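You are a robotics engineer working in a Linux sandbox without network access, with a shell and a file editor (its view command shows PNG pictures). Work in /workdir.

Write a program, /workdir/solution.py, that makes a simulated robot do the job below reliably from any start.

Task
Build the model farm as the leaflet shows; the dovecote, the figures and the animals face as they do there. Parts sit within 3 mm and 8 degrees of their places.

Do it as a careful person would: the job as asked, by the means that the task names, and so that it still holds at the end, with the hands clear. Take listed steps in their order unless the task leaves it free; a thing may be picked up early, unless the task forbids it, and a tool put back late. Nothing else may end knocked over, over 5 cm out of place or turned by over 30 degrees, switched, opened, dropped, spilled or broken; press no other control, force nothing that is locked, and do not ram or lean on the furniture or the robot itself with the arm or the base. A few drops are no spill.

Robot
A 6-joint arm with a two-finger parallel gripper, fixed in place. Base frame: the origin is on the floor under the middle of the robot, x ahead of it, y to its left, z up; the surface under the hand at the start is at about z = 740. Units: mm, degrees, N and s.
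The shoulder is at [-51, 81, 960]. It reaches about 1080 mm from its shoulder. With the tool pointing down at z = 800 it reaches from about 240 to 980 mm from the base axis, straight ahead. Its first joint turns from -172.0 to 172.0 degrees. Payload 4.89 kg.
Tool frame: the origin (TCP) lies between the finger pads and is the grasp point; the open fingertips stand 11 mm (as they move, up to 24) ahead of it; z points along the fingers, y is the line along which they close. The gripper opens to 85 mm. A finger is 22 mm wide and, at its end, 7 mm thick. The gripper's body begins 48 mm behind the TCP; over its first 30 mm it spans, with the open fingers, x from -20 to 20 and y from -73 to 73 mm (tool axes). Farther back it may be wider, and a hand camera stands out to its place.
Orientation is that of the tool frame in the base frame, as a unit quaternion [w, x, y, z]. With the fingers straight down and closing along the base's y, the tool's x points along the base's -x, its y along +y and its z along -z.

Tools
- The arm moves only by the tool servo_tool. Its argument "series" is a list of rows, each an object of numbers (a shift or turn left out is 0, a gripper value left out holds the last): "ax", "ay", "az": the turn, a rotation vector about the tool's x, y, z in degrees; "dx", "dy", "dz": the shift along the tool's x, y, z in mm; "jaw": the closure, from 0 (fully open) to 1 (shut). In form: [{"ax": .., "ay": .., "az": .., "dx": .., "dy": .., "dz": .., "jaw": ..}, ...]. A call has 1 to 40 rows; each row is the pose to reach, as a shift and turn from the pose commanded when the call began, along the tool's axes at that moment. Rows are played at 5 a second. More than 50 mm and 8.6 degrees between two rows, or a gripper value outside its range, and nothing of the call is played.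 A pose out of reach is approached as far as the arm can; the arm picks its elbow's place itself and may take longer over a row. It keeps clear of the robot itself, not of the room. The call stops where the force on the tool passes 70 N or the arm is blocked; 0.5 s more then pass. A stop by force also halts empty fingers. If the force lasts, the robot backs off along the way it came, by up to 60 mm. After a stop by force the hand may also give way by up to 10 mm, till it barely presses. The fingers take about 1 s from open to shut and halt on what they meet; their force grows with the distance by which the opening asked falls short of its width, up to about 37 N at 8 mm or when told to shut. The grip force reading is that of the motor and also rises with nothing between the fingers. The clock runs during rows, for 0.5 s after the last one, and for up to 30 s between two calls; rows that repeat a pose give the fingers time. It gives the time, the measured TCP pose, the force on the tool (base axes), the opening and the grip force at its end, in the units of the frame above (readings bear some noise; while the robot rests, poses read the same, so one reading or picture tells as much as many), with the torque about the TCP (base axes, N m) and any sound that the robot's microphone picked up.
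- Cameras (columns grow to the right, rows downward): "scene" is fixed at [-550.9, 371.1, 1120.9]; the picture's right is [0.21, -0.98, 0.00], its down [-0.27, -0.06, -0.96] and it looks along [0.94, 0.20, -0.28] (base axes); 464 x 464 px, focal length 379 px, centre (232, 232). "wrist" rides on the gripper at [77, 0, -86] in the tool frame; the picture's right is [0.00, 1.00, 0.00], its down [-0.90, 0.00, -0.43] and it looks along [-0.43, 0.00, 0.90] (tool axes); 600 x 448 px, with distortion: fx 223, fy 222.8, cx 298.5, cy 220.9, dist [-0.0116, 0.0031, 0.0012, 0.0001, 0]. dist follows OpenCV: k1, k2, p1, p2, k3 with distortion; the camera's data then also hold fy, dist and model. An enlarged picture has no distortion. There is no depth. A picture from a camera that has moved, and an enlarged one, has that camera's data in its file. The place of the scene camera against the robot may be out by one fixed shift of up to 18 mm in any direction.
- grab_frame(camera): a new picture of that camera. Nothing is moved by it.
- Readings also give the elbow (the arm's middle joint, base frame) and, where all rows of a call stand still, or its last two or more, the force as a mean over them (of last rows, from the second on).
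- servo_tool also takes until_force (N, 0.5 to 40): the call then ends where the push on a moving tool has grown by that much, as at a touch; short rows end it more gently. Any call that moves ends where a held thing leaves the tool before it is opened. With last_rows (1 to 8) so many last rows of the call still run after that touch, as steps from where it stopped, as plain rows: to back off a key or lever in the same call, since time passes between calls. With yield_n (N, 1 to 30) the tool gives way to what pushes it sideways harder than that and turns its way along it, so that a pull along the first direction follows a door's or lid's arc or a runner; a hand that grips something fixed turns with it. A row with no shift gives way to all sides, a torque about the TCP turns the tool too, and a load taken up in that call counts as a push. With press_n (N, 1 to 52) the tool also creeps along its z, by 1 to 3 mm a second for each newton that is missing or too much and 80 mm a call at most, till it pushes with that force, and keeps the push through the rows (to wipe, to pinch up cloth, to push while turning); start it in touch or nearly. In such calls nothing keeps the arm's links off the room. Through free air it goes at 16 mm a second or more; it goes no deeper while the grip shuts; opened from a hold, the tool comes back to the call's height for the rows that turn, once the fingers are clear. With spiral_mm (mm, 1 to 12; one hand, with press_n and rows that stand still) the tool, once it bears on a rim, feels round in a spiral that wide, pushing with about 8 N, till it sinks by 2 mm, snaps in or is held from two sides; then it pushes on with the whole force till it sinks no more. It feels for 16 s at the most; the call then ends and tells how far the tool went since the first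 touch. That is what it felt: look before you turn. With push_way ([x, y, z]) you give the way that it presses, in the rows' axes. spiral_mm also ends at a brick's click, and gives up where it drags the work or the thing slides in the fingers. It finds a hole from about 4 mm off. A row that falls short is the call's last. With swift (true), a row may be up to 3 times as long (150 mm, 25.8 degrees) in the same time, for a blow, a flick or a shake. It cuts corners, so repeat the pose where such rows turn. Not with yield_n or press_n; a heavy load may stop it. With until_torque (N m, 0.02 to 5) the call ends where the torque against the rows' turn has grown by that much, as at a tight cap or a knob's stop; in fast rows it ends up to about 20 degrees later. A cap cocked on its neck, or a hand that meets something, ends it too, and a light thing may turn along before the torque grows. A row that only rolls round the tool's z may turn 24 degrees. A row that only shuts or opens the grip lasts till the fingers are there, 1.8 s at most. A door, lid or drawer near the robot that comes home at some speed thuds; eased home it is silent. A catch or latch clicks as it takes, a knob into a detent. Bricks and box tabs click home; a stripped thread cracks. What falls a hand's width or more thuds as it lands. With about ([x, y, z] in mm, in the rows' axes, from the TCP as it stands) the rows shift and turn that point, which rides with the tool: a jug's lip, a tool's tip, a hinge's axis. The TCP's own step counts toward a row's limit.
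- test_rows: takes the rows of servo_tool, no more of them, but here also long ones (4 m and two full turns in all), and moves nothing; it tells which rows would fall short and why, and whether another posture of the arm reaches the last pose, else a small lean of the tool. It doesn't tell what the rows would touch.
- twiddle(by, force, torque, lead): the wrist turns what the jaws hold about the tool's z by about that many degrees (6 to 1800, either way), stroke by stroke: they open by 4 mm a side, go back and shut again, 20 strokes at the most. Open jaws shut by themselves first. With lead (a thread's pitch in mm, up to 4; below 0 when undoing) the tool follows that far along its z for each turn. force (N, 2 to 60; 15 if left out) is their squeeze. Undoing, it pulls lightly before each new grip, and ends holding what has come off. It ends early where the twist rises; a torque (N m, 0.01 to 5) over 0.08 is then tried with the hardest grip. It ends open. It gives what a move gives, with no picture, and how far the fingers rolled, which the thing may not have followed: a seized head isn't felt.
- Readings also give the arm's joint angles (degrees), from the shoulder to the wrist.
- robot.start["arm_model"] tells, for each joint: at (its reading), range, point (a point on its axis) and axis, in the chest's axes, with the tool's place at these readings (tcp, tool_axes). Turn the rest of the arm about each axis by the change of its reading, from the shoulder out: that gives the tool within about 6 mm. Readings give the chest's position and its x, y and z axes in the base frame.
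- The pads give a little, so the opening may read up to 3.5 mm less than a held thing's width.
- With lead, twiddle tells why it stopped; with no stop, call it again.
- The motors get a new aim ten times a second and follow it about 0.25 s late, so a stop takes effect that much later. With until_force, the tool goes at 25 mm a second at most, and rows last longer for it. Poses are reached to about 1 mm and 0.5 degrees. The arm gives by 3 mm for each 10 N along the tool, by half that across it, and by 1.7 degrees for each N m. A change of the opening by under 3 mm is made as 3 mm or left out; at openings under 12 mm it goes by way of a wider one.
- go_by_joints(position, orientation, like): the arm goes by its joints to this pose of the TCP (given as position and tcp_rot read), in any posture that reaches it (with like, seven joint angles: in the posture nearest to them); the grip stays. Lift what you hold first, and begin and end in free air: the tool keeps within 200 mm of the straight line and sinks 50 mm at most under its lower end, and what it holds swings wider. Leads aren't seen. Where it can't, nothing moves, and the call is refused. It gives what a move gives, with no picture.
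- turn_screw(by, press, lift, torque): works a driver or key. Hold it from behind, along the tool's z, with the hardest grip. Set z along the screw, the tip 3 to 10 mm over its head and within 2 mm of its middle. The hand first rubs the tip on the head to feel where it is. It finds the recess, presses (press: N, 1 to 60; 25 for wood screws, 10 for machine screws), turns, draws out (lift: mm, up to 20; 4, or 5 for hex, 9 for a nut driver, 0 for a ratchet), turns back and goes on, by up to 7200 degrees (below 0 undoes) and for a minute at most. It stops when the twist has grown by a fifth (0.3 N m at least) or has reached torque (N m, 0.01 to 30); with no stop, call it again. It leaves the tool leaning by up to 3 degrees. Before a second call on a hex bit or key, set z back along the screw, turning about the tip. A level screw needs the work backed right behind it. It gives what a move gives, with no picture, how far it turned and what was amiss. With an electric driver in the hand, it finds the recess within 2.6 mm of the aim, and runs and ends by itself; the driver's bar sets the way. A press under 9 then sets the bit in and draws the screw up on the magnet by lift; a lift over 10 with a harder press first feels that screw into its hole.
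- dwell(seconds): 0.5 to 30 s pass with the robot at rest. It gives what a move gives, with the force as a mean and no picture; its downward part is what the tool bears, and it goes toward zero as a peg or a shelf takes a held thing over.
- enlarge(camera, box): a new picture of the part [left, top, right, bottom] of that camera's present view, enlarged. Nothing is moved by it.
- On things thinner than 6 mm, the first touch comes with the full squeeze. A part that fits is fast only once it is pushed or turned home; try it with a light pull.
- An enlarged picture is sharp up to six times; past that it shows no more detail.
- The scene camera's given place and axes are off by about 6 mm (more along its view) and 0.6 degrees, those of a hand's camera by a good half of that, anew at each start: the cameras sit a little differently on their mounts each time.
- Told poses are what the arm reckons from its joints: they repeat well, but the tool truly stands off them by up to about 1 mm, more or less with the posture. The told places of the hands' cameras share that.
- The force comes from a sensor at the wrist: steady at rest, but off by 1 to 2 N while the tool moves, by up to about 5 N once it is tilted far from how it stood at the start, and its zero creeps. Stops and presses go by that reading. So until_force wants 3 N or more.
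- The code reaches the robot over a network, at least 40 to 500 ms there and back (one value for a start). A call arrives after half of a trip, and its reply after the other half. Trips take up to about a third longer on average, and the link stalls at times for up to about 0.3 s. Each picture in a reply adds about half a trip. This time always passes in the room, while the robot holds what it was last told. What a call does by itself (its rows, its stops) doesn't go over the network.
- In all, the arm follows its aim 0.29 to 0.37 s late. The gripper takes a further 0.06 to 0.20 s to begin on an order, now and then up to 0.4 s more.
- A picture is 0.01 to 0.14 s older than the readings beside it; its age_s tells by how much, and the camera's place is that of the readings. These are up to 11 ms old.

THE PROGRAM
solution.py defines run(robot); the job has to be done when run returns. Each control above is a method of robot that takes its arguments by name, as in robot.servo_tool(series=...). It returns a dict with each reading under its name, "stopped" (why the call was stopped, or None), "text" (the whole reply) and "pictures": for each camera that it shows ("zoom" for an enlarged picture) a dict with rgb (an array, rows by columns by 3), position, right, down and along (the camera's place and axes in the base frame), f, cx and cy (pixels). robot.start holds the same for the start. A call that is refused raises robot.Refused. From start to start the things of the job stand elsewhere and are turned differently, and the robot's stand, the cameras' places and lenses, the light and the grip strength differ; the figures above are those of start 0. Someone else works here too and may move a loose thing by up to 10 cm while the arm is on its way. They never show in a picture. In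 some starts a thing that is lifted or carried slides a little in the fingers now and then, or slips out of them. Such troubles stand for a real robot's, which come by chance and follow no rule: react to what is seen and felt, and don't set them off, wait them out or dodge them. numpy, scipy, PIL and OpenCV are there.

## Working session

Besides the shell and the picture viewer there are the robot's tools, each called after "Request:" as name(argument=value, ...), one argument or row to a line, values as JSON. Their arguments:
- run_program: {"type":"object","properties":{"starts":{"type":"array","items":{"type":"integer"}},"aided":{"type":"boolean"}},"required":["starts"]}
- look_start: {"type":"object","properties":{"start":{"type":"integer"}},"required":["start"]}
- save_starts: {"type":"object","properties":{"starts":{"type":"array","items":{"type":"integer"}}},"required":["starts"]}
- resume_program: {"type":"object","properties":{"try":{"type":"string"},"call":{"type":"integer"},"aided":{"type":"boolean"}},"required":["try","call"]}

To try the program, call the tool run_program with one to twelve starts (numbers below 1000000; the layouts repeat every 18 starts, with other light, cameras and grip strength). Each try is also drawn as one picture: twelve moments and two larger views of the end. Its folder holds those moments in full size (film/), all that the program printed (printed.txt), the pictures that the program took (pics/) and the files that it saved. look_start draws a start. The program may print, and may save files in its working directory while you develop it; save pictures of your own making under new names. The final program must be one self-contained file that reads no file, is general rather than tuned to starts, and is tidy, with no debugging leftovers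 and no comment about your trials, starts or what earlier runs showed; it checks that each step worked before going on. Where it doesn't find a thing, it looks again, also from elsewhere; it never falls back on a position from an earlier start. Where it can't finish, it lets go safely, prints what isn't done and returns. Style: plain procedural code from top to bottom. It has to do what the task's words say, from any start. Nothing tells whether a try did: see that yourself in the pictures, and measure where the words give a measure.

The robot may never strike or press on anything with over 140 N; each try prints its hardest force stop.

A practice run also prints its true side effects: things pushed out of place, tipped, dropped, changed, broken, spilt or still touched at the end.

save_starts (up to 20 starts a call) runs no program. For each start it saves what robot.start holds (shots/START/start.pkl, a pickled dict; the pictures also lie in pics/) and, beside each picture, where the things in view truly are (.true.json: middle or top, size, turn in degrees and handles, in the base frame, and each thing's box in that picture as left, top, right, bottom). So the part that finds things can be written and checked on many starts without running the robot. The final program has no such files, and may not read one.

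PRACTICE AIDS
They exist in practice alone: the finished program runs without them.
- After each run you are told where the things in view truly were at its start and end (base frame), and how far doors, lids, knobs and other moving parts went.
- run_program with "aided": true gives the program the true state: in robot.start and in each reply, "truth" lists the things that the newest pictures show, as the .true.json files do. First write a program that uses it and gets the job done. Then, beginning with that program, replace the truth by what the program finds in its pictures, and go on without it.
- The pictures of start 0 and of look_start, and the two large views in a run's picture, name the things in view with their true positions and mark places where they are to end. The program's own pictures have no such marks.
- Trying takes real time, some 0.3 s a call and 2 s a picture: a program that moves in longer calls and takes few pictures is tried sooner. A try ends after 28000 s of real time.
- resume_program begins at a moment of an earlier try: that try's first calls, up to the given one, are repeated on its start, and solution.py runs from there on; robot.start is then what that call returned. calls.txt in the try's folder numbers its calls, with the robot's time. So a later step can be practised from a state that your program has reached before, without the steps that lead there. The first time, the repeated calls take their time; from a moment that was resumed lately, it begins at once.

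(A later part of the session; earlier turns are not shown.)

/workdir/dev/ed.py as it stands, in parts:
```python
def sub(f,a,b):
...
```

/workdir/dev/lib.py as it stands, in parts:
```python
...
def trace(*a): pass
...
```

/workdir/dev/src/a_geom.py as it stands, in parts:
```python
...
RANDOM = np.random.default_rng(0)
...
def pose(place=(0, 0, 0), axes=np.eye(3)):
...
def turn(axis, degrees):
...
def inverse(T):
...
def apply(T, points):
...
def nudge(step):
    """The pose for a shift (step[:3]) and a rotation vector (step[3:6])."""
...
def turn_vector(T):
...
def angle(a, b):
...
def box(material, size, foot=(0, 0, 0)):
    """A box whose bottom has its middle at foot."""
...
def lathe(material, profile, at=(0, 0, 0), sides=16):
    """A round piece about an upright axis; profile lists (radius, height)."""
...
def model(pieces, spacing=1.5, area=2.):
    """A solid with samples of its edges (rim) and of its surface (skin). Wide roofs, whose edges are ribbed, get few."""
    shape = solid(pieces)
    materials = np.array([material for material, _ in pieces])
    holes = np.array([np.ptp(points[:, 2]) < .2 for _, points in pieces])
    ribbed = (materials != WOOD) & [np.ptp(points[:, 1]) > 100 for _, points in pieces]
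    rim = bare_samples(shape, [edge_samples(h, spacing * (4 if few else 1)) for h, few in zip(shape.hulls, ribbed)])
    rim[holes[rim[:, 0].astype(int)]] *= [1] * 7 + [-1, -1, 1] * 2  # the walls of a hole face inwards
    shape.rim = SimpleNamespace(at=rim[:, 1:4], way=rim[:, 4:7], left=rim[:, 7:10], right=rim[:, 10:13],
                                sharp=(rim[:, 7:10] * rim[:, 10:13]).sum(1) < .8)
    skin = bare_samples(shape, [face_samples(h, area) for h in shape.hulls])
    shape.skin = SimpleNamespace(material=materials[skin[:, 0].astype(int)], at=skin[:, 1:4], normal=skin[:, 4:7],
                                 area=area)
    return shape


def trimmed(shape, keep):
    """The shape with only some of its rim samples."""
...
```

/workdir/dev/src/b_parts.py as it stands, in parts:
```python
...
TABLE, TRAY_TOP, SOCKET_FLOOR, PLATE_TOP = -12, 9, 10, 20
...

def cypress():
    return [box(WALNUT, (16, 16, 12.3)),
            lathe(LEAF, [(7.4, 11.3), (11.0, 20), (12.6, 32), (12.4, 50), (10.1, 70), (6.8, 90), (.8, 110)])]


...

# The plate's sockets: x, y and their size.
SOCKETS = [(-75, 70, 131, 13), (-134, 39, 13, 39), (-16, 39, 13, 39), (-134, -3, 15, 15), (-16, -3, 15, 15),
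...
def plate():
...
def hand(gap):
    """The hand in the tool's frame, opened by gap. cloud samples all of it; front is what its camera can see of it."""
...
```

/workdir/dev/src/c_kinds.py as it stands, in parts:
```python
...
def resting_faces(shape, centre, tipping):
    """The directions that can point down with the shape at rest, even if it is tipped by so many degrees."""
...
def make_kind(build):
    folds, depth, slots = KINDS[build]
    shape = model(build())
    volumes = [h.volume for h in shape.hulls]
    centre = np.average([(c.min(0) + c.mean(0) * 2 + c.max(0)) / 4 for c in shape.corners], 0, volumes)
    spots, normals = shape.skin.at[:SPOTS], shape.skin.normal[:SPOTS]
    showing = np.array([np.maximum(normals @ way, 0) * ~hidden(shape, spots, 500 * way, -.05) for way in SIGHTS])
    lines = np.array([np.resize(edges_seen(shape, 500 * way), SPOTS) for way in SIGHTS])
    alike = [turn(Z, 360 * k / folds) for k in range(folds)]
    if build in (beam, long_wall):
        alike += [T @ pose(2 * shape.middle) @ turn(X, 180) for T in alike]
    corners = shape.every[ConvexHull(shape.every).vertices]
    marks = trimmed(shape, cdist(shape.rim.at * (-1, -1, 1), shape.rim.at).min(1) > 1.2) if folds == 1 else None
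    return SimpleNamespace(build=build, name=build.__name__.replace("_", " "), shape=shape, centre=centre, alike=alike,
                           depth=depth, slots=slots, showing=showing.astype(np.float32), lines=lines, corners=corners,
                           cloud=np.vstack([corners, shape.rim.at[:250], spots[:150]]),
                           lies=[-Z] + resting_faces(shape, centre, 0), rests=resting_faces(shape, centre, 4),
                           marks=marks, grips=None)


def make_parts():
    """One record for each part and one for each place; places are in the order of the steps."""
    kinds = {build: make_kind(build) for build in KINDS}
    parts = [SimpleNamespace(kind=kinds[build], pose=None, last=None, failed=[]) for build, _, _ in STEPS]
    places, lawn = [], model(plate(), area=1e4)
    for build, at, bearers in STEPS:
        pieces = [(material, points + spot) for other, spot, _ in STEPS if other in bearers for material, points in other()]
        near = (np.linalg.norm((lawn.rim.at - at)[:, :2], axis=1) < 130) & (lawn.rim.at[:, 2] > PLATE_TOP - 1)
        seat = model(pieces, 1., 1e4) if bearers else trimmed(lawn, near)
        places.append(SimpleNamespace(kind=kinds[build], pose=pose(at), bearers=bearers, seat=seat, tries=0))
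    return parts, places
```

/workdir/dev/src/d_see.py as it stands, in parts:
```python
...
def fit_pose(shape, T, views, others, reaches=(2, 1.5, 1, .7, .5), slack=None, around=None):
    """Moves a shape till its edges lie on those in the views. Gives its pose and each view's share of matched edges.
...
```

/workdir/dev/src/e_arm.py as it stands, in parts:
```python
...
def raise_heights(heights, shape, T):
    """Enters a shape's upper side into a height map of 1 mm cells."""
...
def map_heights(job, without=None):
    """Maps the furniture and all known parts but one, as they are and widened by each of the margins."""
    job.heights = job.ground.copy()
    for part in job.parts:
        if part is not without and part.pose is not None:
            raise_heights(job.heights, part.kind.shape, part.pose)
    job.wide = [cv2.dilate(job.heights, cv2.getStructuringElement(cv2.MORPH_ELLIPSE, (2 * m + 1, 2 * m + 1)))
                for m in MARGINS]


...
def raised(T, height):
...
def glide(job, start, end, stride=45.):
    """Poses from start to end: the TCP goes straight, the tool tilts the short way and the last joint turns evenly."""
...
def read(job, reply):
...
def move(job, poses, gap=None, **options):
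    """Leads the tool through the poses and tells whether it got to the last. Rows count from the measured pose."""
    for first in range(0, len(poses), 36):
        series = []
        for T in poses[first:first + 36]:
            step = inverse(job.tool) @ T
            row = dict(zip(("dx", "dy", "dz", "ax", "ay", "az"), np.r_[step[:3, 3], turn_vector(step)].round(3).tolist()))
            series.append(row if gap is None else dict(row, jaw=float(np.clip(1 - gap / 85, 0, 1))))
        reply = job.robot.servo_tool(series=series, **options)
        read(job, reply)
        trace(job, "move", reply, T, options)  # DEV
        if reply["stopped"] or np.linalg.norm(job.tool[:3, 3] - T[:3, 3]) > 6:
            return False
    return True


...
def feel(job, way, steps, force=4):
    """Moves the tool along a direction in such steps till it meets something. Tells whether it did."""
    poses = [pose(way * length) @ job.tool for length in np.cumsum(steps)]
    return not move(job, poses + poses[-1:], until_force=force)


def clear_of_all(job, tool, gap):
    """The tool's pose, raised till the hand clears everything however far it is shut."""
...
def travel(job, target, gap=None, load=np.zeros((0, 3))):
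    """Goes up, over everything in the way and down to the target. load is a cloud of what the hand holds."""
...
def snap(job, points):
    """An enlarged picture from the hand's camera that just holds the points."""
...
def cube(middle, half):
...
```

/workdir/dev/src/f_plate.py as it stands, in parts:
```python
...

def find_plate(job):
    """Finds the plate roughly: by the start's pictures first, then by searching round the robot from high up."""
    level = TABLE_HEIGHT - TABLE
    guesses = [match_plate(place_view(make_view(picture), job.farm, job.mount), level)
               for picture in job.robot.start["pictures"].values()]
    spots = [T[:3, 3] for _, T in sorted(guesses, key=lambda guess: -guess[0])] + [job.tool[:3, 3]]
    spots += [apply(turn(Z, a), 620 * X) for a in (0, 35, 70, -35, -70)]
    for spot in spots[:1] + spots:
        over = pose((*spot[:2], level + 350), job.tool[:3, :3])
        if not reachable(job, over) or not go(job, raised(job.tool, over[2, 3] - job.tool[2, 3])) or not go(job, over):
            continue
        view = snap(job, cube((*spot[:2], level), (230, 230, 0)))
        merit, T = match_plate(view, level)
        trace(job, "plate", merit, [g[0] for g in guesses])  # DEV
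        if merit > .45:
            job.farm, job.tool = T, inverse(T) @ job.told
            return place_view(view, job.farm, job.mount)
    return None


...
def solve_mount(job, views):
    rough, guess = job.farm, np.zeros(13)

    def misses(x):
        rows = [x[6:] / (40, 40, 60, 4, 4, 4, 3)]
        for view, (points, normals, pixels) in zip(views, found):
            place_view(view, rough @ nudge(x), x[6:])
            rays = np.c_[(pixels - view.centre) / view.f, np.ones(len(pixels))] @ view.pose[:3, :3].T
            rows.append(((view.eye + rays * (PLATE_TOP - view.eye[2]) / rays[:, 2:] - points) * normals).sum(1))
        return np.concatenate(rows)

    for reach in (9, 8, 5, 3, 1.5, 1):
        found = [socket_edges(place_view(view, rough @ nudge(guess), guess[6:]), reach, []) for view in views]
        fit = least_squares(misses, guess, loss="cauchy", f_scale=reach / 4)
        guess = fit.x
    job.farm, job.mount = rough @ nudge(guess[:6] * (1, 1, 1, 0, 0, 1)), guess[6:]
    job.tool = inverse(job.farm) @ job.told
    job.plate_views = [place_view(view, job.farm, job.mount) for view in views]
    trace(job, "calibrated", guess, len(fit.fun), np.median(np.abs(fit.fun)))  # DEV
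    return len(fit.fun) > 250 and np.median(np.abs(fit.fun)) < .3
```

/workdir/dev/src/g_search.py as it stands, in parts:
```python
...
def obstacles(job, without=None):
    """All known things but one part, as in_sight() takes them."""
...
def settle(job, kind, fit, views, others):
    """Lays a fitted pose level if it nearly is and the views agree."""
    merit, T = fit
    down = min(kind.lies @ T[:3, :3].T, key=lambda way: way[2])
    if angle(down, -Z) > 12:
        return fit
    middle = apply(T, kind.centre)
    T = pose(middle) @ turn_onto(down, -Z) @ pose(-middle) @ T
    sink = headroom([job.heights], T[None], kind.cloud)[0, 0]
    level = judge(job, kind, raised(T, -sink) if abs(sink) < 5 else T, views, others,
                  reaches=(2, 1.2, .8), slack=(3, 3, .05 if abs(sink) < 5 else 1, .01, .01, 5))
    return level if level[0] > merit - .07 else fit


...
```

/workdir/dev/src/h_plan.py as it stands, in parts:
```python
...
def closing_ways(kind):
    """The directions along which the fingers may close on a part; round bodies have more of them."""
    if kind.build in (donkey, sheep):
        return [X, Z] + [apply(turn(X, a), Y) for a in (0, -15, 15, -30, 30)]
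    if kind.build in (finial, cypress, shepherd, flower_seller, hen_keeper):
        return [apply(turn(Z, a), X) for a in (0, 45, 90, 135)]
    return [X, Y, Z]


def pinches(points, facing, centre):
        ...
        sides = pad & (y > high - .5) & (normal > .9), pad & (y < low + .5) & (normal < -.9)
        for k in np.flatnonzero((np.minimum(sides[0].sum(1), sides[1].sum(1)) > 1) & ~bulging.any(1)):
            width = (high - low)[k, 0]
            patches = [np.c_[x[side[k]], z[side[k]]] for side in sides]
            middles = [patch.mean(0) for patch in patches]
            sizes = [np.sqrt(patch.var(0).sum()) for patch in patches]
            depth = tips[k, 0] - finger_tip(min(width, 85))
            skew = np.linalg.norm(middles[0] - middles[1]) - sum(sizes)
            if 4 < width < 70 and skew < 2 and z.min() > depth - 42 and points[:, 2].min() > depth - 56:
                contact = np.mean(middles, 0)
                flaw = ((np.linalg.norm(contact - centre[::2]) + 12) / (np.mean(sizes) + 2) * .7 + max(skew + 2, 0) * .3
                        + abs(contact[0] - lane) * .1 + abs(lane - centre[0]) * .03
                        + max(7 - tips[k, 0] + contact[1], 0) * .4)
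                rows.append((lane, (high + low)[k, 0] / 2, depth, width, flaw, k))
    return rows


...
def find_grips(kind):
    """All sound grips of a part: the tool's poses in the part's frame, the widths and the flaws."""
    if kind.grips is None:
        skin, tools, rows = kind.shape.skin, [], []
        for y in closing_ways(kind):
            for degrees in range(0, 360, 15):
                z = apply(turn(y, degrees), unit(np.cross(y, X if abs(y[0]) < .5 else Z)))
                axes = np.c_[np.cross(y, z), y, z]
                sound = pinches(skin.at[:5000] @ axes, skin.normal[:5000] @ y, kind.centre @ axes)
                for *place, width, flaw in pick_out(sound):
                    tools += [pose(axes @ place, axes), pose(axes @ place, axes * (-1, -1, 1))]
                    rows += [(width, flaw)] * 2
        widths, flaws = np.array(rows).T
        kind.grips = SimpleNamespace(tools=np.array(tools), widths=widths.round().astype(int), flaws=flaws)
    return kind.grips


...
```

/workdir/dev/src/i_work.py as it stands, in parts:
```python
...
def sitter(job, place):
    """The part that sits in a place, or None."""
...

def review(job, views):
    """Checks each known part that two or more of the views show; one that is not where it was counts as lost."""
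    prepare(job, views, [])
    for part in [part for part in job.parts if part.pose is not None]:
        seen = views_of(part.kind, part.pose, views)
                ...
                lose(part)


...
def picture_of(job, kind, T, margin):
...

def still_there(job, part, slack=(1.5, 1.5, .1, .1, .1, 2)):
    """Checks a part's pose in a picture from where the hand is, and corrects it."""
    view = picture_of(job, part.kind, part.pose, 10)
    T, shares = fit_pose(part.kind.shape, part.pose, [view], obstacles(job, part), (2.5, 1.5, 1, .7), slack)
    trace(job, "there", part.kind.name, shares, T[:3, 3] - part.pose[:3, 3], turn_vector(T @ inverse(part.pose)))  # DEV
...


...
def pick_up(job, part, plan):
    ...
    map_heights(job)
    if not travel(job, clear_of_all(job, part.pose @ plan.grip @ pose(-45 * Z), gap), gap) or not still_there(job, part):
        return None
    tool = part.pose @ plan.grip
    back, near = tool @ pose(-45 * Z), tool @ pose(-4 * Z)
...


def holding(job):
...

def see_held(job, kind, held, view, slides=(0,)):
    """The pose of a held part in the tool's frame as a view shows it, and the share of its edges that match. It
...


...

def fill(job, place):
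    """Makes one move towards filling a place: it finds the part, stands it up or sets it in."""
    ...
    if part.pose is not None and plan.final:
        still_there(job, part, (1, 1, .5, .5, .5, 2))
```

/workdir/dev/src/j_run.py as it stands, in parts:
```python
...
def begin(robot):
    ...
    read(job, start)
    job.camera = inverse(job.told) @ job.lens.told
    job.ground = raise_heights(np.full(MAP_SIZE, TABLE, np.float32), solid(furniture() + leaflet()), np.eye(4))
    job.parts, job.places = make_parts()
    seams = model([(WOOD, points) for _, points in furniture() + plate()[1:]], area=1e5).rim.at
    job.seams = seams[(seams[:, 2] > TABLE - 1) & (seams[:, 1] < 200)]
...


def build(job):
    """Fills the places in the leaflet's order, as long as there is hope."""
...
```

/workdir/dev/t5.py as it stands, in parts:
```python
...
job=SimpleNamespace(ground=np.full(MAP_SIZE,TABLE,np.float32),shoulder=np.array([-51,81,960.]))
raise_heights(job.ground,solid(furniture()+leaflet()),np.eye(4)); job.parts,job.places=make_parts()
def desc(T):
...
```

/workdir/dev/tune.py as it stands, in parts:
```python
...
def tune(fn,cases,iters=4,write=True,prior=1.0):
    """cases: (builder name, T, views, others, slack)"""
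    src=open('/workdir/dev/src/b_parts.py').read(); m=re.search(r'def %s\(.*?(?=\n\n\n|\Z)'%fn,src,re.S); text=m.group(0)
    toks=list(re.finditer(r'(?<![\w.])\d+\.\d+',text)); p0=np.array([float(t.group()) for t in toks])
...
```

```bash
cd /workdir/dev; python - <<'E'
from ed import sub
sub('a_geom.py','''    shape.rim = SimpleNamespace(at=rim[:, 1:4], way=rim[:, 4:7], left=rim[:, 7:10], right=rim[:, 10:13],
                                sharp=''','''    shape.rim = SimpleNamespace(piece=rim[:, 0], at=rim[:, 1:4], way=rim[:, 4:7], left=rim[:, 7:10], right=rim[:, 10:13],
                                sharp=''')
sub('b_parts.py','''def cypress():
    return [box(WALNUT, (16, 16, 12.3)),
            lathe(LEAF, [(7.4, 11.3), (11.0, 20), (12.6, 32), (12.4, 50), (10.1, 70), (6.8, 90), (.8, 110)])]
''','''def cypress():
    return [box(WALNUT, (16, 16, 12.3)),
            lathe(LEAF, [(7.4, 11.3), (11.0, 20), (12.6, 32), (12.4, 50), (10.1, 70), (6.8, 90), (.8, 110)], sides=12)]
''')
sub('b_parts.py','''# The plate's sockets: x, y and their size.''','''def bulk(build):
    """What the fingers feel of a part; for the finely shaped ones it is plainer than their looks."""
    pieces = build()
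    if build is donkey:
        return [pieces[0], box(GREY, (38, 17, 36), (-2, 0, 12)), box(GREY, (20, 17, 16), (19, 0, 40))]
    if build is sheep:
        return [pieces[0], box(WHITE, (25, 17, 25), (-2, 0, 12)), box(BLACK, (14, 17, 12), (15, 0, 30))]
    if build in FIGURES:
        return [pieces[0], lathe(WHITE, [(10.4, 12), (9.6, 46)], sides=10), lathe(WHITE, [(7, 45), (7, 67)])]
    if build is finial:
        return [pieces[0], lathe(BRASS, [(7, 12), (7, 22)]), lathe(BRASS, [(1.9, 21), (1.7, 42)])]
    return pieces[:1] if build is short_wall else pieces


FIGURES = (shepherd, flower_seller, hen_keeper)

# The plate's sockets: x, y and their size.''')
sub('c_kinds.py','''    shape = model(build())
    volumes = [h.volume for h in shape.hulls]
    centre = np.average([(c.min(0) + c.mean(0) * 2 + c.max(0)) / 4 for c in shape.corners], 0, volumes)
''','''    shape, body = model(build()), model(bulk(build))
    centre = np.average([(c.min(0) + c.mean(0) * 2 + c.max(0)) / 4 for c in body.corners], 0, [h.volume for h in body.hulls])
''')
sub('c_kinds.py','''    corners = shape.every[ConvexHull(shape.every).vertices]
''','''    corners = body.every[ConvexHull(body.every).vertices]
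    carved = build in (donkey, sheep, cypress, *FIGURES)
    true = trimmed(shape, (shape.rim.piece == 0) | (RANDOM.random(len(shape.rim.at)) < (.15 if carved else 1)))
''')
sub('c_kinds.py','''shape=shape, centre=centre, alike=alike,
                           depth=depth, slots=slots, showing=showing.astype(np.float32), lines=lines, corners=corners,
                           cloud=np.vstack([corners, shape.rim.at[:250], spots[:150]]),
                           lies=[-Z] + resting_faces(shape, centre, 0), rests=resting_faces(shape, centre, 4),
                           marks=marks, grips=None)''','''shape=shape, body=body, true=true,
                           marks=marks, centre=centre, alike=alike, depth=depth, slots=slots, lines=lines,
                           showing=showing.astype(np.float32), corners=corners, grips=None,
                           cloud=np.vstack([corners, body.rim.at[:250], body.skin.at[:150]]),
                           lies=[-Z] + resting_faces(body, centre, 0), rests=resting_faces(body, centre, 4))''')
sub('c_kinds.py','''def make_parts():
    """One record for each part and one for each place; places are in the order of the steps."""''','''def make_parts(lawn):
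    """One record for each part and one for each place; places are in the order of the steps."""''')
sub('c_kinds.py','''    places, lawn = [], model(plate(), area=1e4)
''','''    places = []
''')
sub('c_kinds.py',''' < 130) & (lawn.rim.at[:, 2] > PLATE_TOP - 1)''',''' < 130)''')
sub('c_kinds.py','''near = (np.linalg.norm((lawn.rim.at - at)[:, :2], axis=1) < 130)''','''near = np.linalg.norm((lawn.rim.at - at)[:, :2], axis=1) < 130''')
sub('e_arm.py','raise_heights(job.heights, part.kind.shape, part.pose)','raise_heights(job.heights, part.kind.body, part.pose)')
sub('e_arm.py','''    """Leads the tool through the poses and tells whether it got to the last. Rows count from the measured pose."""''',
'''    """Leads the tool through the poses and tells whether it got to the last.

    Rows count from the commanded pose, which is not told; job.aim reckons it and is drawn towards the readings.
    """''')
sub('e_arm.py','step = inverse(job.tool) @ T\n','step = inverse(job.aim) @ T\n')
sub('e_arm.py','''        if reply["stopped"] or np.linalg.norm(job.tool[:3, 3] - T[:3, 3]) > 6:
            return False
''','''        off = inverse(T) @ job.tool
        far = np.linalg.norm(off[:3, 3])
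        job.aim = job.tool if reply["stopped"] or far > 1.6 else T @ nudge(np.r_[off[:3, 3], turn_vector(off)] / 4)
        if reply["stopped"] or far > 6:
            return False
''')
sub('e_arm.py','''pose(way * length) @ job.tool for''','''pose(way * length) @ job.aim for''')
sub('f_plate.py','''            job.farm, job.tool = T, inverse(T) @ job.told
''','''            set_farm(job, T)
''')
sub('f_plate.py','''    job.farm, job.mount = rough @ nudge(guess[:6] * (1, 1, 1, 0, 0, 1)), guess[6:]
    job.tool = inverse(job.farm) @ job.told
''','''    set_farm(job, rough @ nudge(guess[:6] * (1, 1, 1, 0, 0, 1)))
    job.mount = guess[6:]
''')
sub('f_plate.py','''def find_plate(job):''','''def set_farm(job, farm):
    job.farm = farm
    job.aim = job.tool = inverse(farm) @ job.told


def find_plate(job):''')
sub('g_search.py','''    return level if level[0] > merit - .07 else fit
''','''    return level if level[0] > merit - (.15 if angle(down, -Z) < 3 else .07) else fit
''')
sub('h_plan.py','''    """The directions along which the fingers may close on a part; round bodies have more of them."""
    if kind.build in (donkey, sheep):
        return [X, Z] + [apply(turn(X, a), Y) for a in (0, -15, 15, -30, 30)]
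    if kind.build in (finial, cypress, shepherd, flower_seller, hen_keeper):
        return [apply(turn(Z, a), X) for a in (0, 45, 90, 135)]
    return [X, Y, Z]
''','''    """The directions along which the fingers may close on a part: across two opposite flats."""
    if kind.build in FIGURES:
        return [X] + [apply(turn(Z, a), X) for a in range(18, 180, 36)]
    if kind.build is cypress:
        return [apply(turn(Z, a), X) for a in (*range(15, 180, 30), 90)]
    if kind.build is finial:
        return [apply(turn(Z, a), X) for a in range(0, 180, 45)]
    return [X, Y, Z]
''')
sub('h_plan.py','skin, tools, rows = kind.shape.skin, [], []','skin, tools, rows = kind.body.skin, [], []')
sub('h_plan.py','z.min() > depth - 42','z.min() > depth - 43')
sub('j_run.py','''    job.camera = inverse(job.told) @ job.lens.told
''','''    job.aim, job.camera = job.tool, inverse(job.told) @ job.lens.told
''')
sub('j_run.py','''    job.parts, job.places = make_parts()
''','''    lawn = model(plate(), area=1e4)
    job.lawn, job.plate = trimmed(lawn, lawn.rim.at[:, 2] > PLATE_TOP - 1), np.eye(4)
    job.parts, job.places = make_parts(job.lawn)
''')
sub('i_work.py','''def review(job, views):
    """Checks each known part that two or more of the views show; one that is not where it was counts as lost."""
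''','''def track_plate(job, views):
    """The plate lies loose: if the views show that it has been pushed, all that is on it goes along."""
    others = [(shape, T, 1.5) for shape, T, _ in obstacles(job)[1:]]
    T, shares = fit_pose(job.lawn, job.plate, views, others, (6, 4, 2, 1), (3, 3, .05, .01, .01, 1))
    shift = T @ inverse(job.plate)
    trace(job, "plate", shares[np.isfinite(shares)][:6], T[:3, 3], turn_vector(T)[2])  # DEV
    if (shares > .6).any() and np.abs(apply(shift, job.lawn.every) - job.lawn.every).max() > 1.3:
        for thing in [part for part in (sitter(job, place) for place in job.places) if part] + job.places:
            thing.pose = shift @ thing.pose
        job.plate = T


def review(job, views):
    """Checks each known part that two or more of the views show; one that is not where it was counts as lost."""
    track_plate(job, views)
''')
sub('i_work.py','''def still_there(job, part, slack=(1.5, 1.5, .1, .1, .1, 2)):
    """Checks a part's pose in a picture from where the hand is, and corrects it."""
    view = picture_of(job, part.kind, part.pose, 10)
''','''def still_there(job, part, view, slack=(1.5, 1.5, .1, .1, .1, 2)):
    """Checks a part's pose in a view, and corrects it."""
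''')
sub('i_work.py','''    if not travel(job, clear_of_all(job, part.pose @ plan.grip @ pose(-45 * Z), gap), gap) or not still_there(job, part):
        return None
''','''    if not travel(job, clear_of_all(job, part.pose @ plan.grip @ pose(-45 * Z), gap), gap):
        return None
    if not still_there(job, part, picture_of(job, part.kind, part.pose, 12)):
        return None
''')
t=open('src/i_work.py').read()
a=t.index('def see_held'); b=t.index('def fill(')
t=t[:a]+'''def see_held(job, kind, held, view):
    """The pose of a held part in the tool's frame as a view shows it. As a rule it sits as it was gripped, but it
    may have slid or turned."""
    others, reaches = obstacles(job), (2.5, 1.5, 1, .7, .5)
    twist = 1.5 if kind.build in (finial, cypress, *FIGURES) else .1
    fits = [fit_pose(kind.true, job.tool @ held, [view], others, reaches[1:], (.7, .3, .1, .1, .15, twist), job.tool)]
    if not fits[0][1][0] > .93:
        fits += [fit_pose(kind.true, raised(job.tool @ turn(Y, swing) @ held, -slide), [view], others, reaches,
                          (1.5, .3, 1.5, .3, 3, twist), job.tool) for slide in (0, 4, 8, 13) for swing in (0, -7, 7)]
    merits = np.nan_to_num([shares[0] for _, shares in fits])
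    best = merits.argmax() if merits.max() > merits[0] + .12 else 0
    trace(job, "held", kind.name, best, merits[0], merits.max(), (inverse(job.tool) @ fits[best][0] @ inverse(held))[:3, 3], turn_vector(inverse(job.tool) @ fits[best][0] @ inverse(held)))  # DEV
    return inverse(job.tool) @ fits[best][0]


def see_seat(job, place, held, view):
    """By how much the place lies off its expected pose in this view."""
    others = [(part.kind.shape, part.pose, 1.5) for part in job.parts
              if part.pose is not None and part.kind.build not in place.bearers] + [(place.kind.shape, job.tool @ held, .6)]
    T, shares = fit_pose(place.seat, job.plate, [view], others, (2, 1.3, .8, .5),
                         (.7, .7, .15, .01, .01, .7 if place.bearers else .1), raised(place.pose, place.kind.depth))
    seat = T @ inverse(job.plate) if shares[0] > .5 else np.eye(4)
    trace(job, "seat", shares, apply(seat, place.pose[:3, 3]) - place.pose[:3, 3], turn_vector(seat)[2])  # DEV
    return seat


def carry(job, part, held, goal, height):
    """Takes a held part to a height over its goal and looks how it sits in the hand. Gives that, or None."""
    kind = part.kind
    if holding(job):
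        travel(job, raised(goal, height) @ inverse(held), load=apply(held, kind.cloud))
    return see_held(job, kind, held, picture_of(job, kind, job.tool @ held, 14)) if holding(job) else None


def put_down(job, part, held, goal):
    """Sets a held part on open ground."""
    target = raised(goal, 4) @ inverse(held)
    if move(job, glide(job, job.tool, target, 4) + [target], until_force=4):
        feel(job, -Z, [.6] * 20, 3)
    part.pose = raised(job.tool @ held, goal[2, 3] - (job.tool @ held)[2, 3])


def insert(job, part, held, place, goal):
    """Leads a held part into its place. Tells whether it went in all the way."""
    kind, depth, seat = part.kind, part.kind.depth, np.eye(4)
    for _ in range(4):
        over = raised(seat @ goal, depth + 3) @ inverse(held)
        move(job, glide(job, job.tool, over, 4) + [over] * 2, until_force=4)
        if not holding(job):
            return False
        view = picture_of(job, kind, job.tool @ held, 24)
        held = see_held(job, kind, held, view)
        seat = see_seat(job, place, held, view)
        trace(job, "miss", (job.tool @ held - seat @ goal)[:3, 3], turn_vector(job.tool @ held @ inverse(seat @ goal)))  # DEV
        over = raised(seat @ goal, depth + 2.5) @ inverse(held)
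        steps = [0, 0] + [.6] * 8 + [1] * (depth - 4) + [.6] * 12
        move(job, [raised(over, -drop) for drop in np.cumsum(steps)], until_force=4)
        left = (job.tool @ held - seat @ goal)[2, 3]
        trace(job, "down", kind.name, left)  # DEV
        if left > 2.2 and holding(job):
            move(job, [job.aim] * 4, press_n=7, spiral_mm=2.5, push_way=(-Z @ job.tool[:3, :3]).round(4).tolist())
            left = (job.tool @ held - seat @ goal)[2, 3]
            trace(job, "spiral", kind.name, left)  # DEV
        if left < 2.2 and holding(job):
            part.pose = goal
            return True
        move(job, [raised(job.aim, height) for height in np.linspace(2, depth + 9 - min(left, depth), 6)])
    part.pose = job.tool @ held
    return False


'''+t[b:]
t=t.replace('''        still_there(job, part, (1, 1, .5, .5, .5, 2))
''','''        view = snap(job, np.vstack([apply(part.pose, part.kind.corners), cube((*part.pose[:2, 3] * .6, 10), (110, 80, 10))]))
        track_plate(job, [view])
        still_there(job, part, view, (1, 1, .5, .5, .5, 2))
''')
open('src/i_work.py','w').write(t)
E
sed -i 's/job.parts,job.places=make_parts()/job.lawn=model(plate(),area=1e4); job.lawn=trimmed(job.lawn,job.lawn.rim.at[:,2]>19); job.plate=np.eye(4); job.parts,job.places=make_parts(job.lawn)/' lib.py t5.py
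python t5.py v 1
```

```text
1 30s
   long wall c0.7 w12+16 at[ 0.  0. 41.] pick lean0@0 cam180 put lean0@0 cam180 1.9s
   short wall c1.0 w12+16 at[ 0.  4. 45.] pick lean0@0 cam-90 put lean0@0 cam-90 1.8s
   short wall c1.0 w12+16 at[ 0.  4. 45.] pick lean0@0 cam-72 put lean0@0 cam-90 0.2s
   post c1.2 w14+16 at[ 0.  4. 39.] pick lean0@0 cam180 put lean0@0 cam-90 1.3s
   post c1.2 w14+16 at[ 4.  0. 39.] pick lean0@0 cam-0 put lean0@0 cam-90 0.2s
   donkey c9.8 w17+16 at[-3.  0. 66.] pick lean0@0 cam-180 put lean0@0 cam180 2.2s
   beam c2.8 w18+16 at[ 0.  0. 30.] pick lean0@0 cam-3 put lean0@0 cam180 1.6s
   barn roof c2.9 w18+16 at[ 0.  0. 56.] pick lean0@0 cam113 put lean0@0 cam180 1.8s
   well c5.9 w38+16 at[-6.  0. 39.] pick lean15@180 cam180 put lean15@-180 cam180 1.6s
   dovecote foot c2.6 w48+16 at[ 0. -2. 39.] pick lean15@-90 cam-90 put lean15@-90 cam-90 1.9s
   canopy c29.8 w37+16 at[ 0. 21. 36.] pick lean55@-71 cam109 put lean10@-0 cam-0 REST[ 193. -165.] t80 0.8s
   canopy c10.5 w40+16 at[ 0. 17. 61.] pick lean35@180 cam-0 put lean45@-90 cam-90 0.1s
   dovecote loft c1.1 w48+16 at[-0. -0. 37.] pick lean0@0 cam177 put lean0@0 cam0 1.9s
   dovecote roof c2.8 w56+16 at[ 0.  0. 33.] pick lean0@0 cam133 put lean0@0 cam-90 1.5s
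   finial c5.5 w14+16 at[-0.  0. 40.] pick lean0@0 cam124 put lean0@0 cam-135 1.0s
   cypress c18.4 w24+16 at[-5. -5. 64.] pick lean15@-134 cam-134 put lean15@-135 cam-135 REST[ 250. -140.] t0 3.1s
   cypress c5.4 w24+16 at[-0. -0. 72.] pick lean0@0 cam-0 put lean0@0 cam-0 0.5s
   cypress c7.9 w24+16 at[-2. -6. 56.] pick lean30@-105 cam-105 put lean30@-15 cam-15 0.3s
   sheep c1.9 w37+16 at[ 4.  0. 39.] pick lean0@0 cam-90 put lean0@0 cam-90 1.1s
   shepherd c1.5 w20+16 at[ 0.  0. 45.] pick lean0@0 cam-57 put lean0@0 cam-90 1.8s
   flower seller c4.3 w14+16 at[-0.  0. 73.] pick lean0@0 cam-108 put lean0@0 cam-108 1.8s
   hen keeper c1.7 w20+16 at[-3. -2. 41.] pick lean0@0 cam-144 put lean0@0 cam-144 1.8s
```

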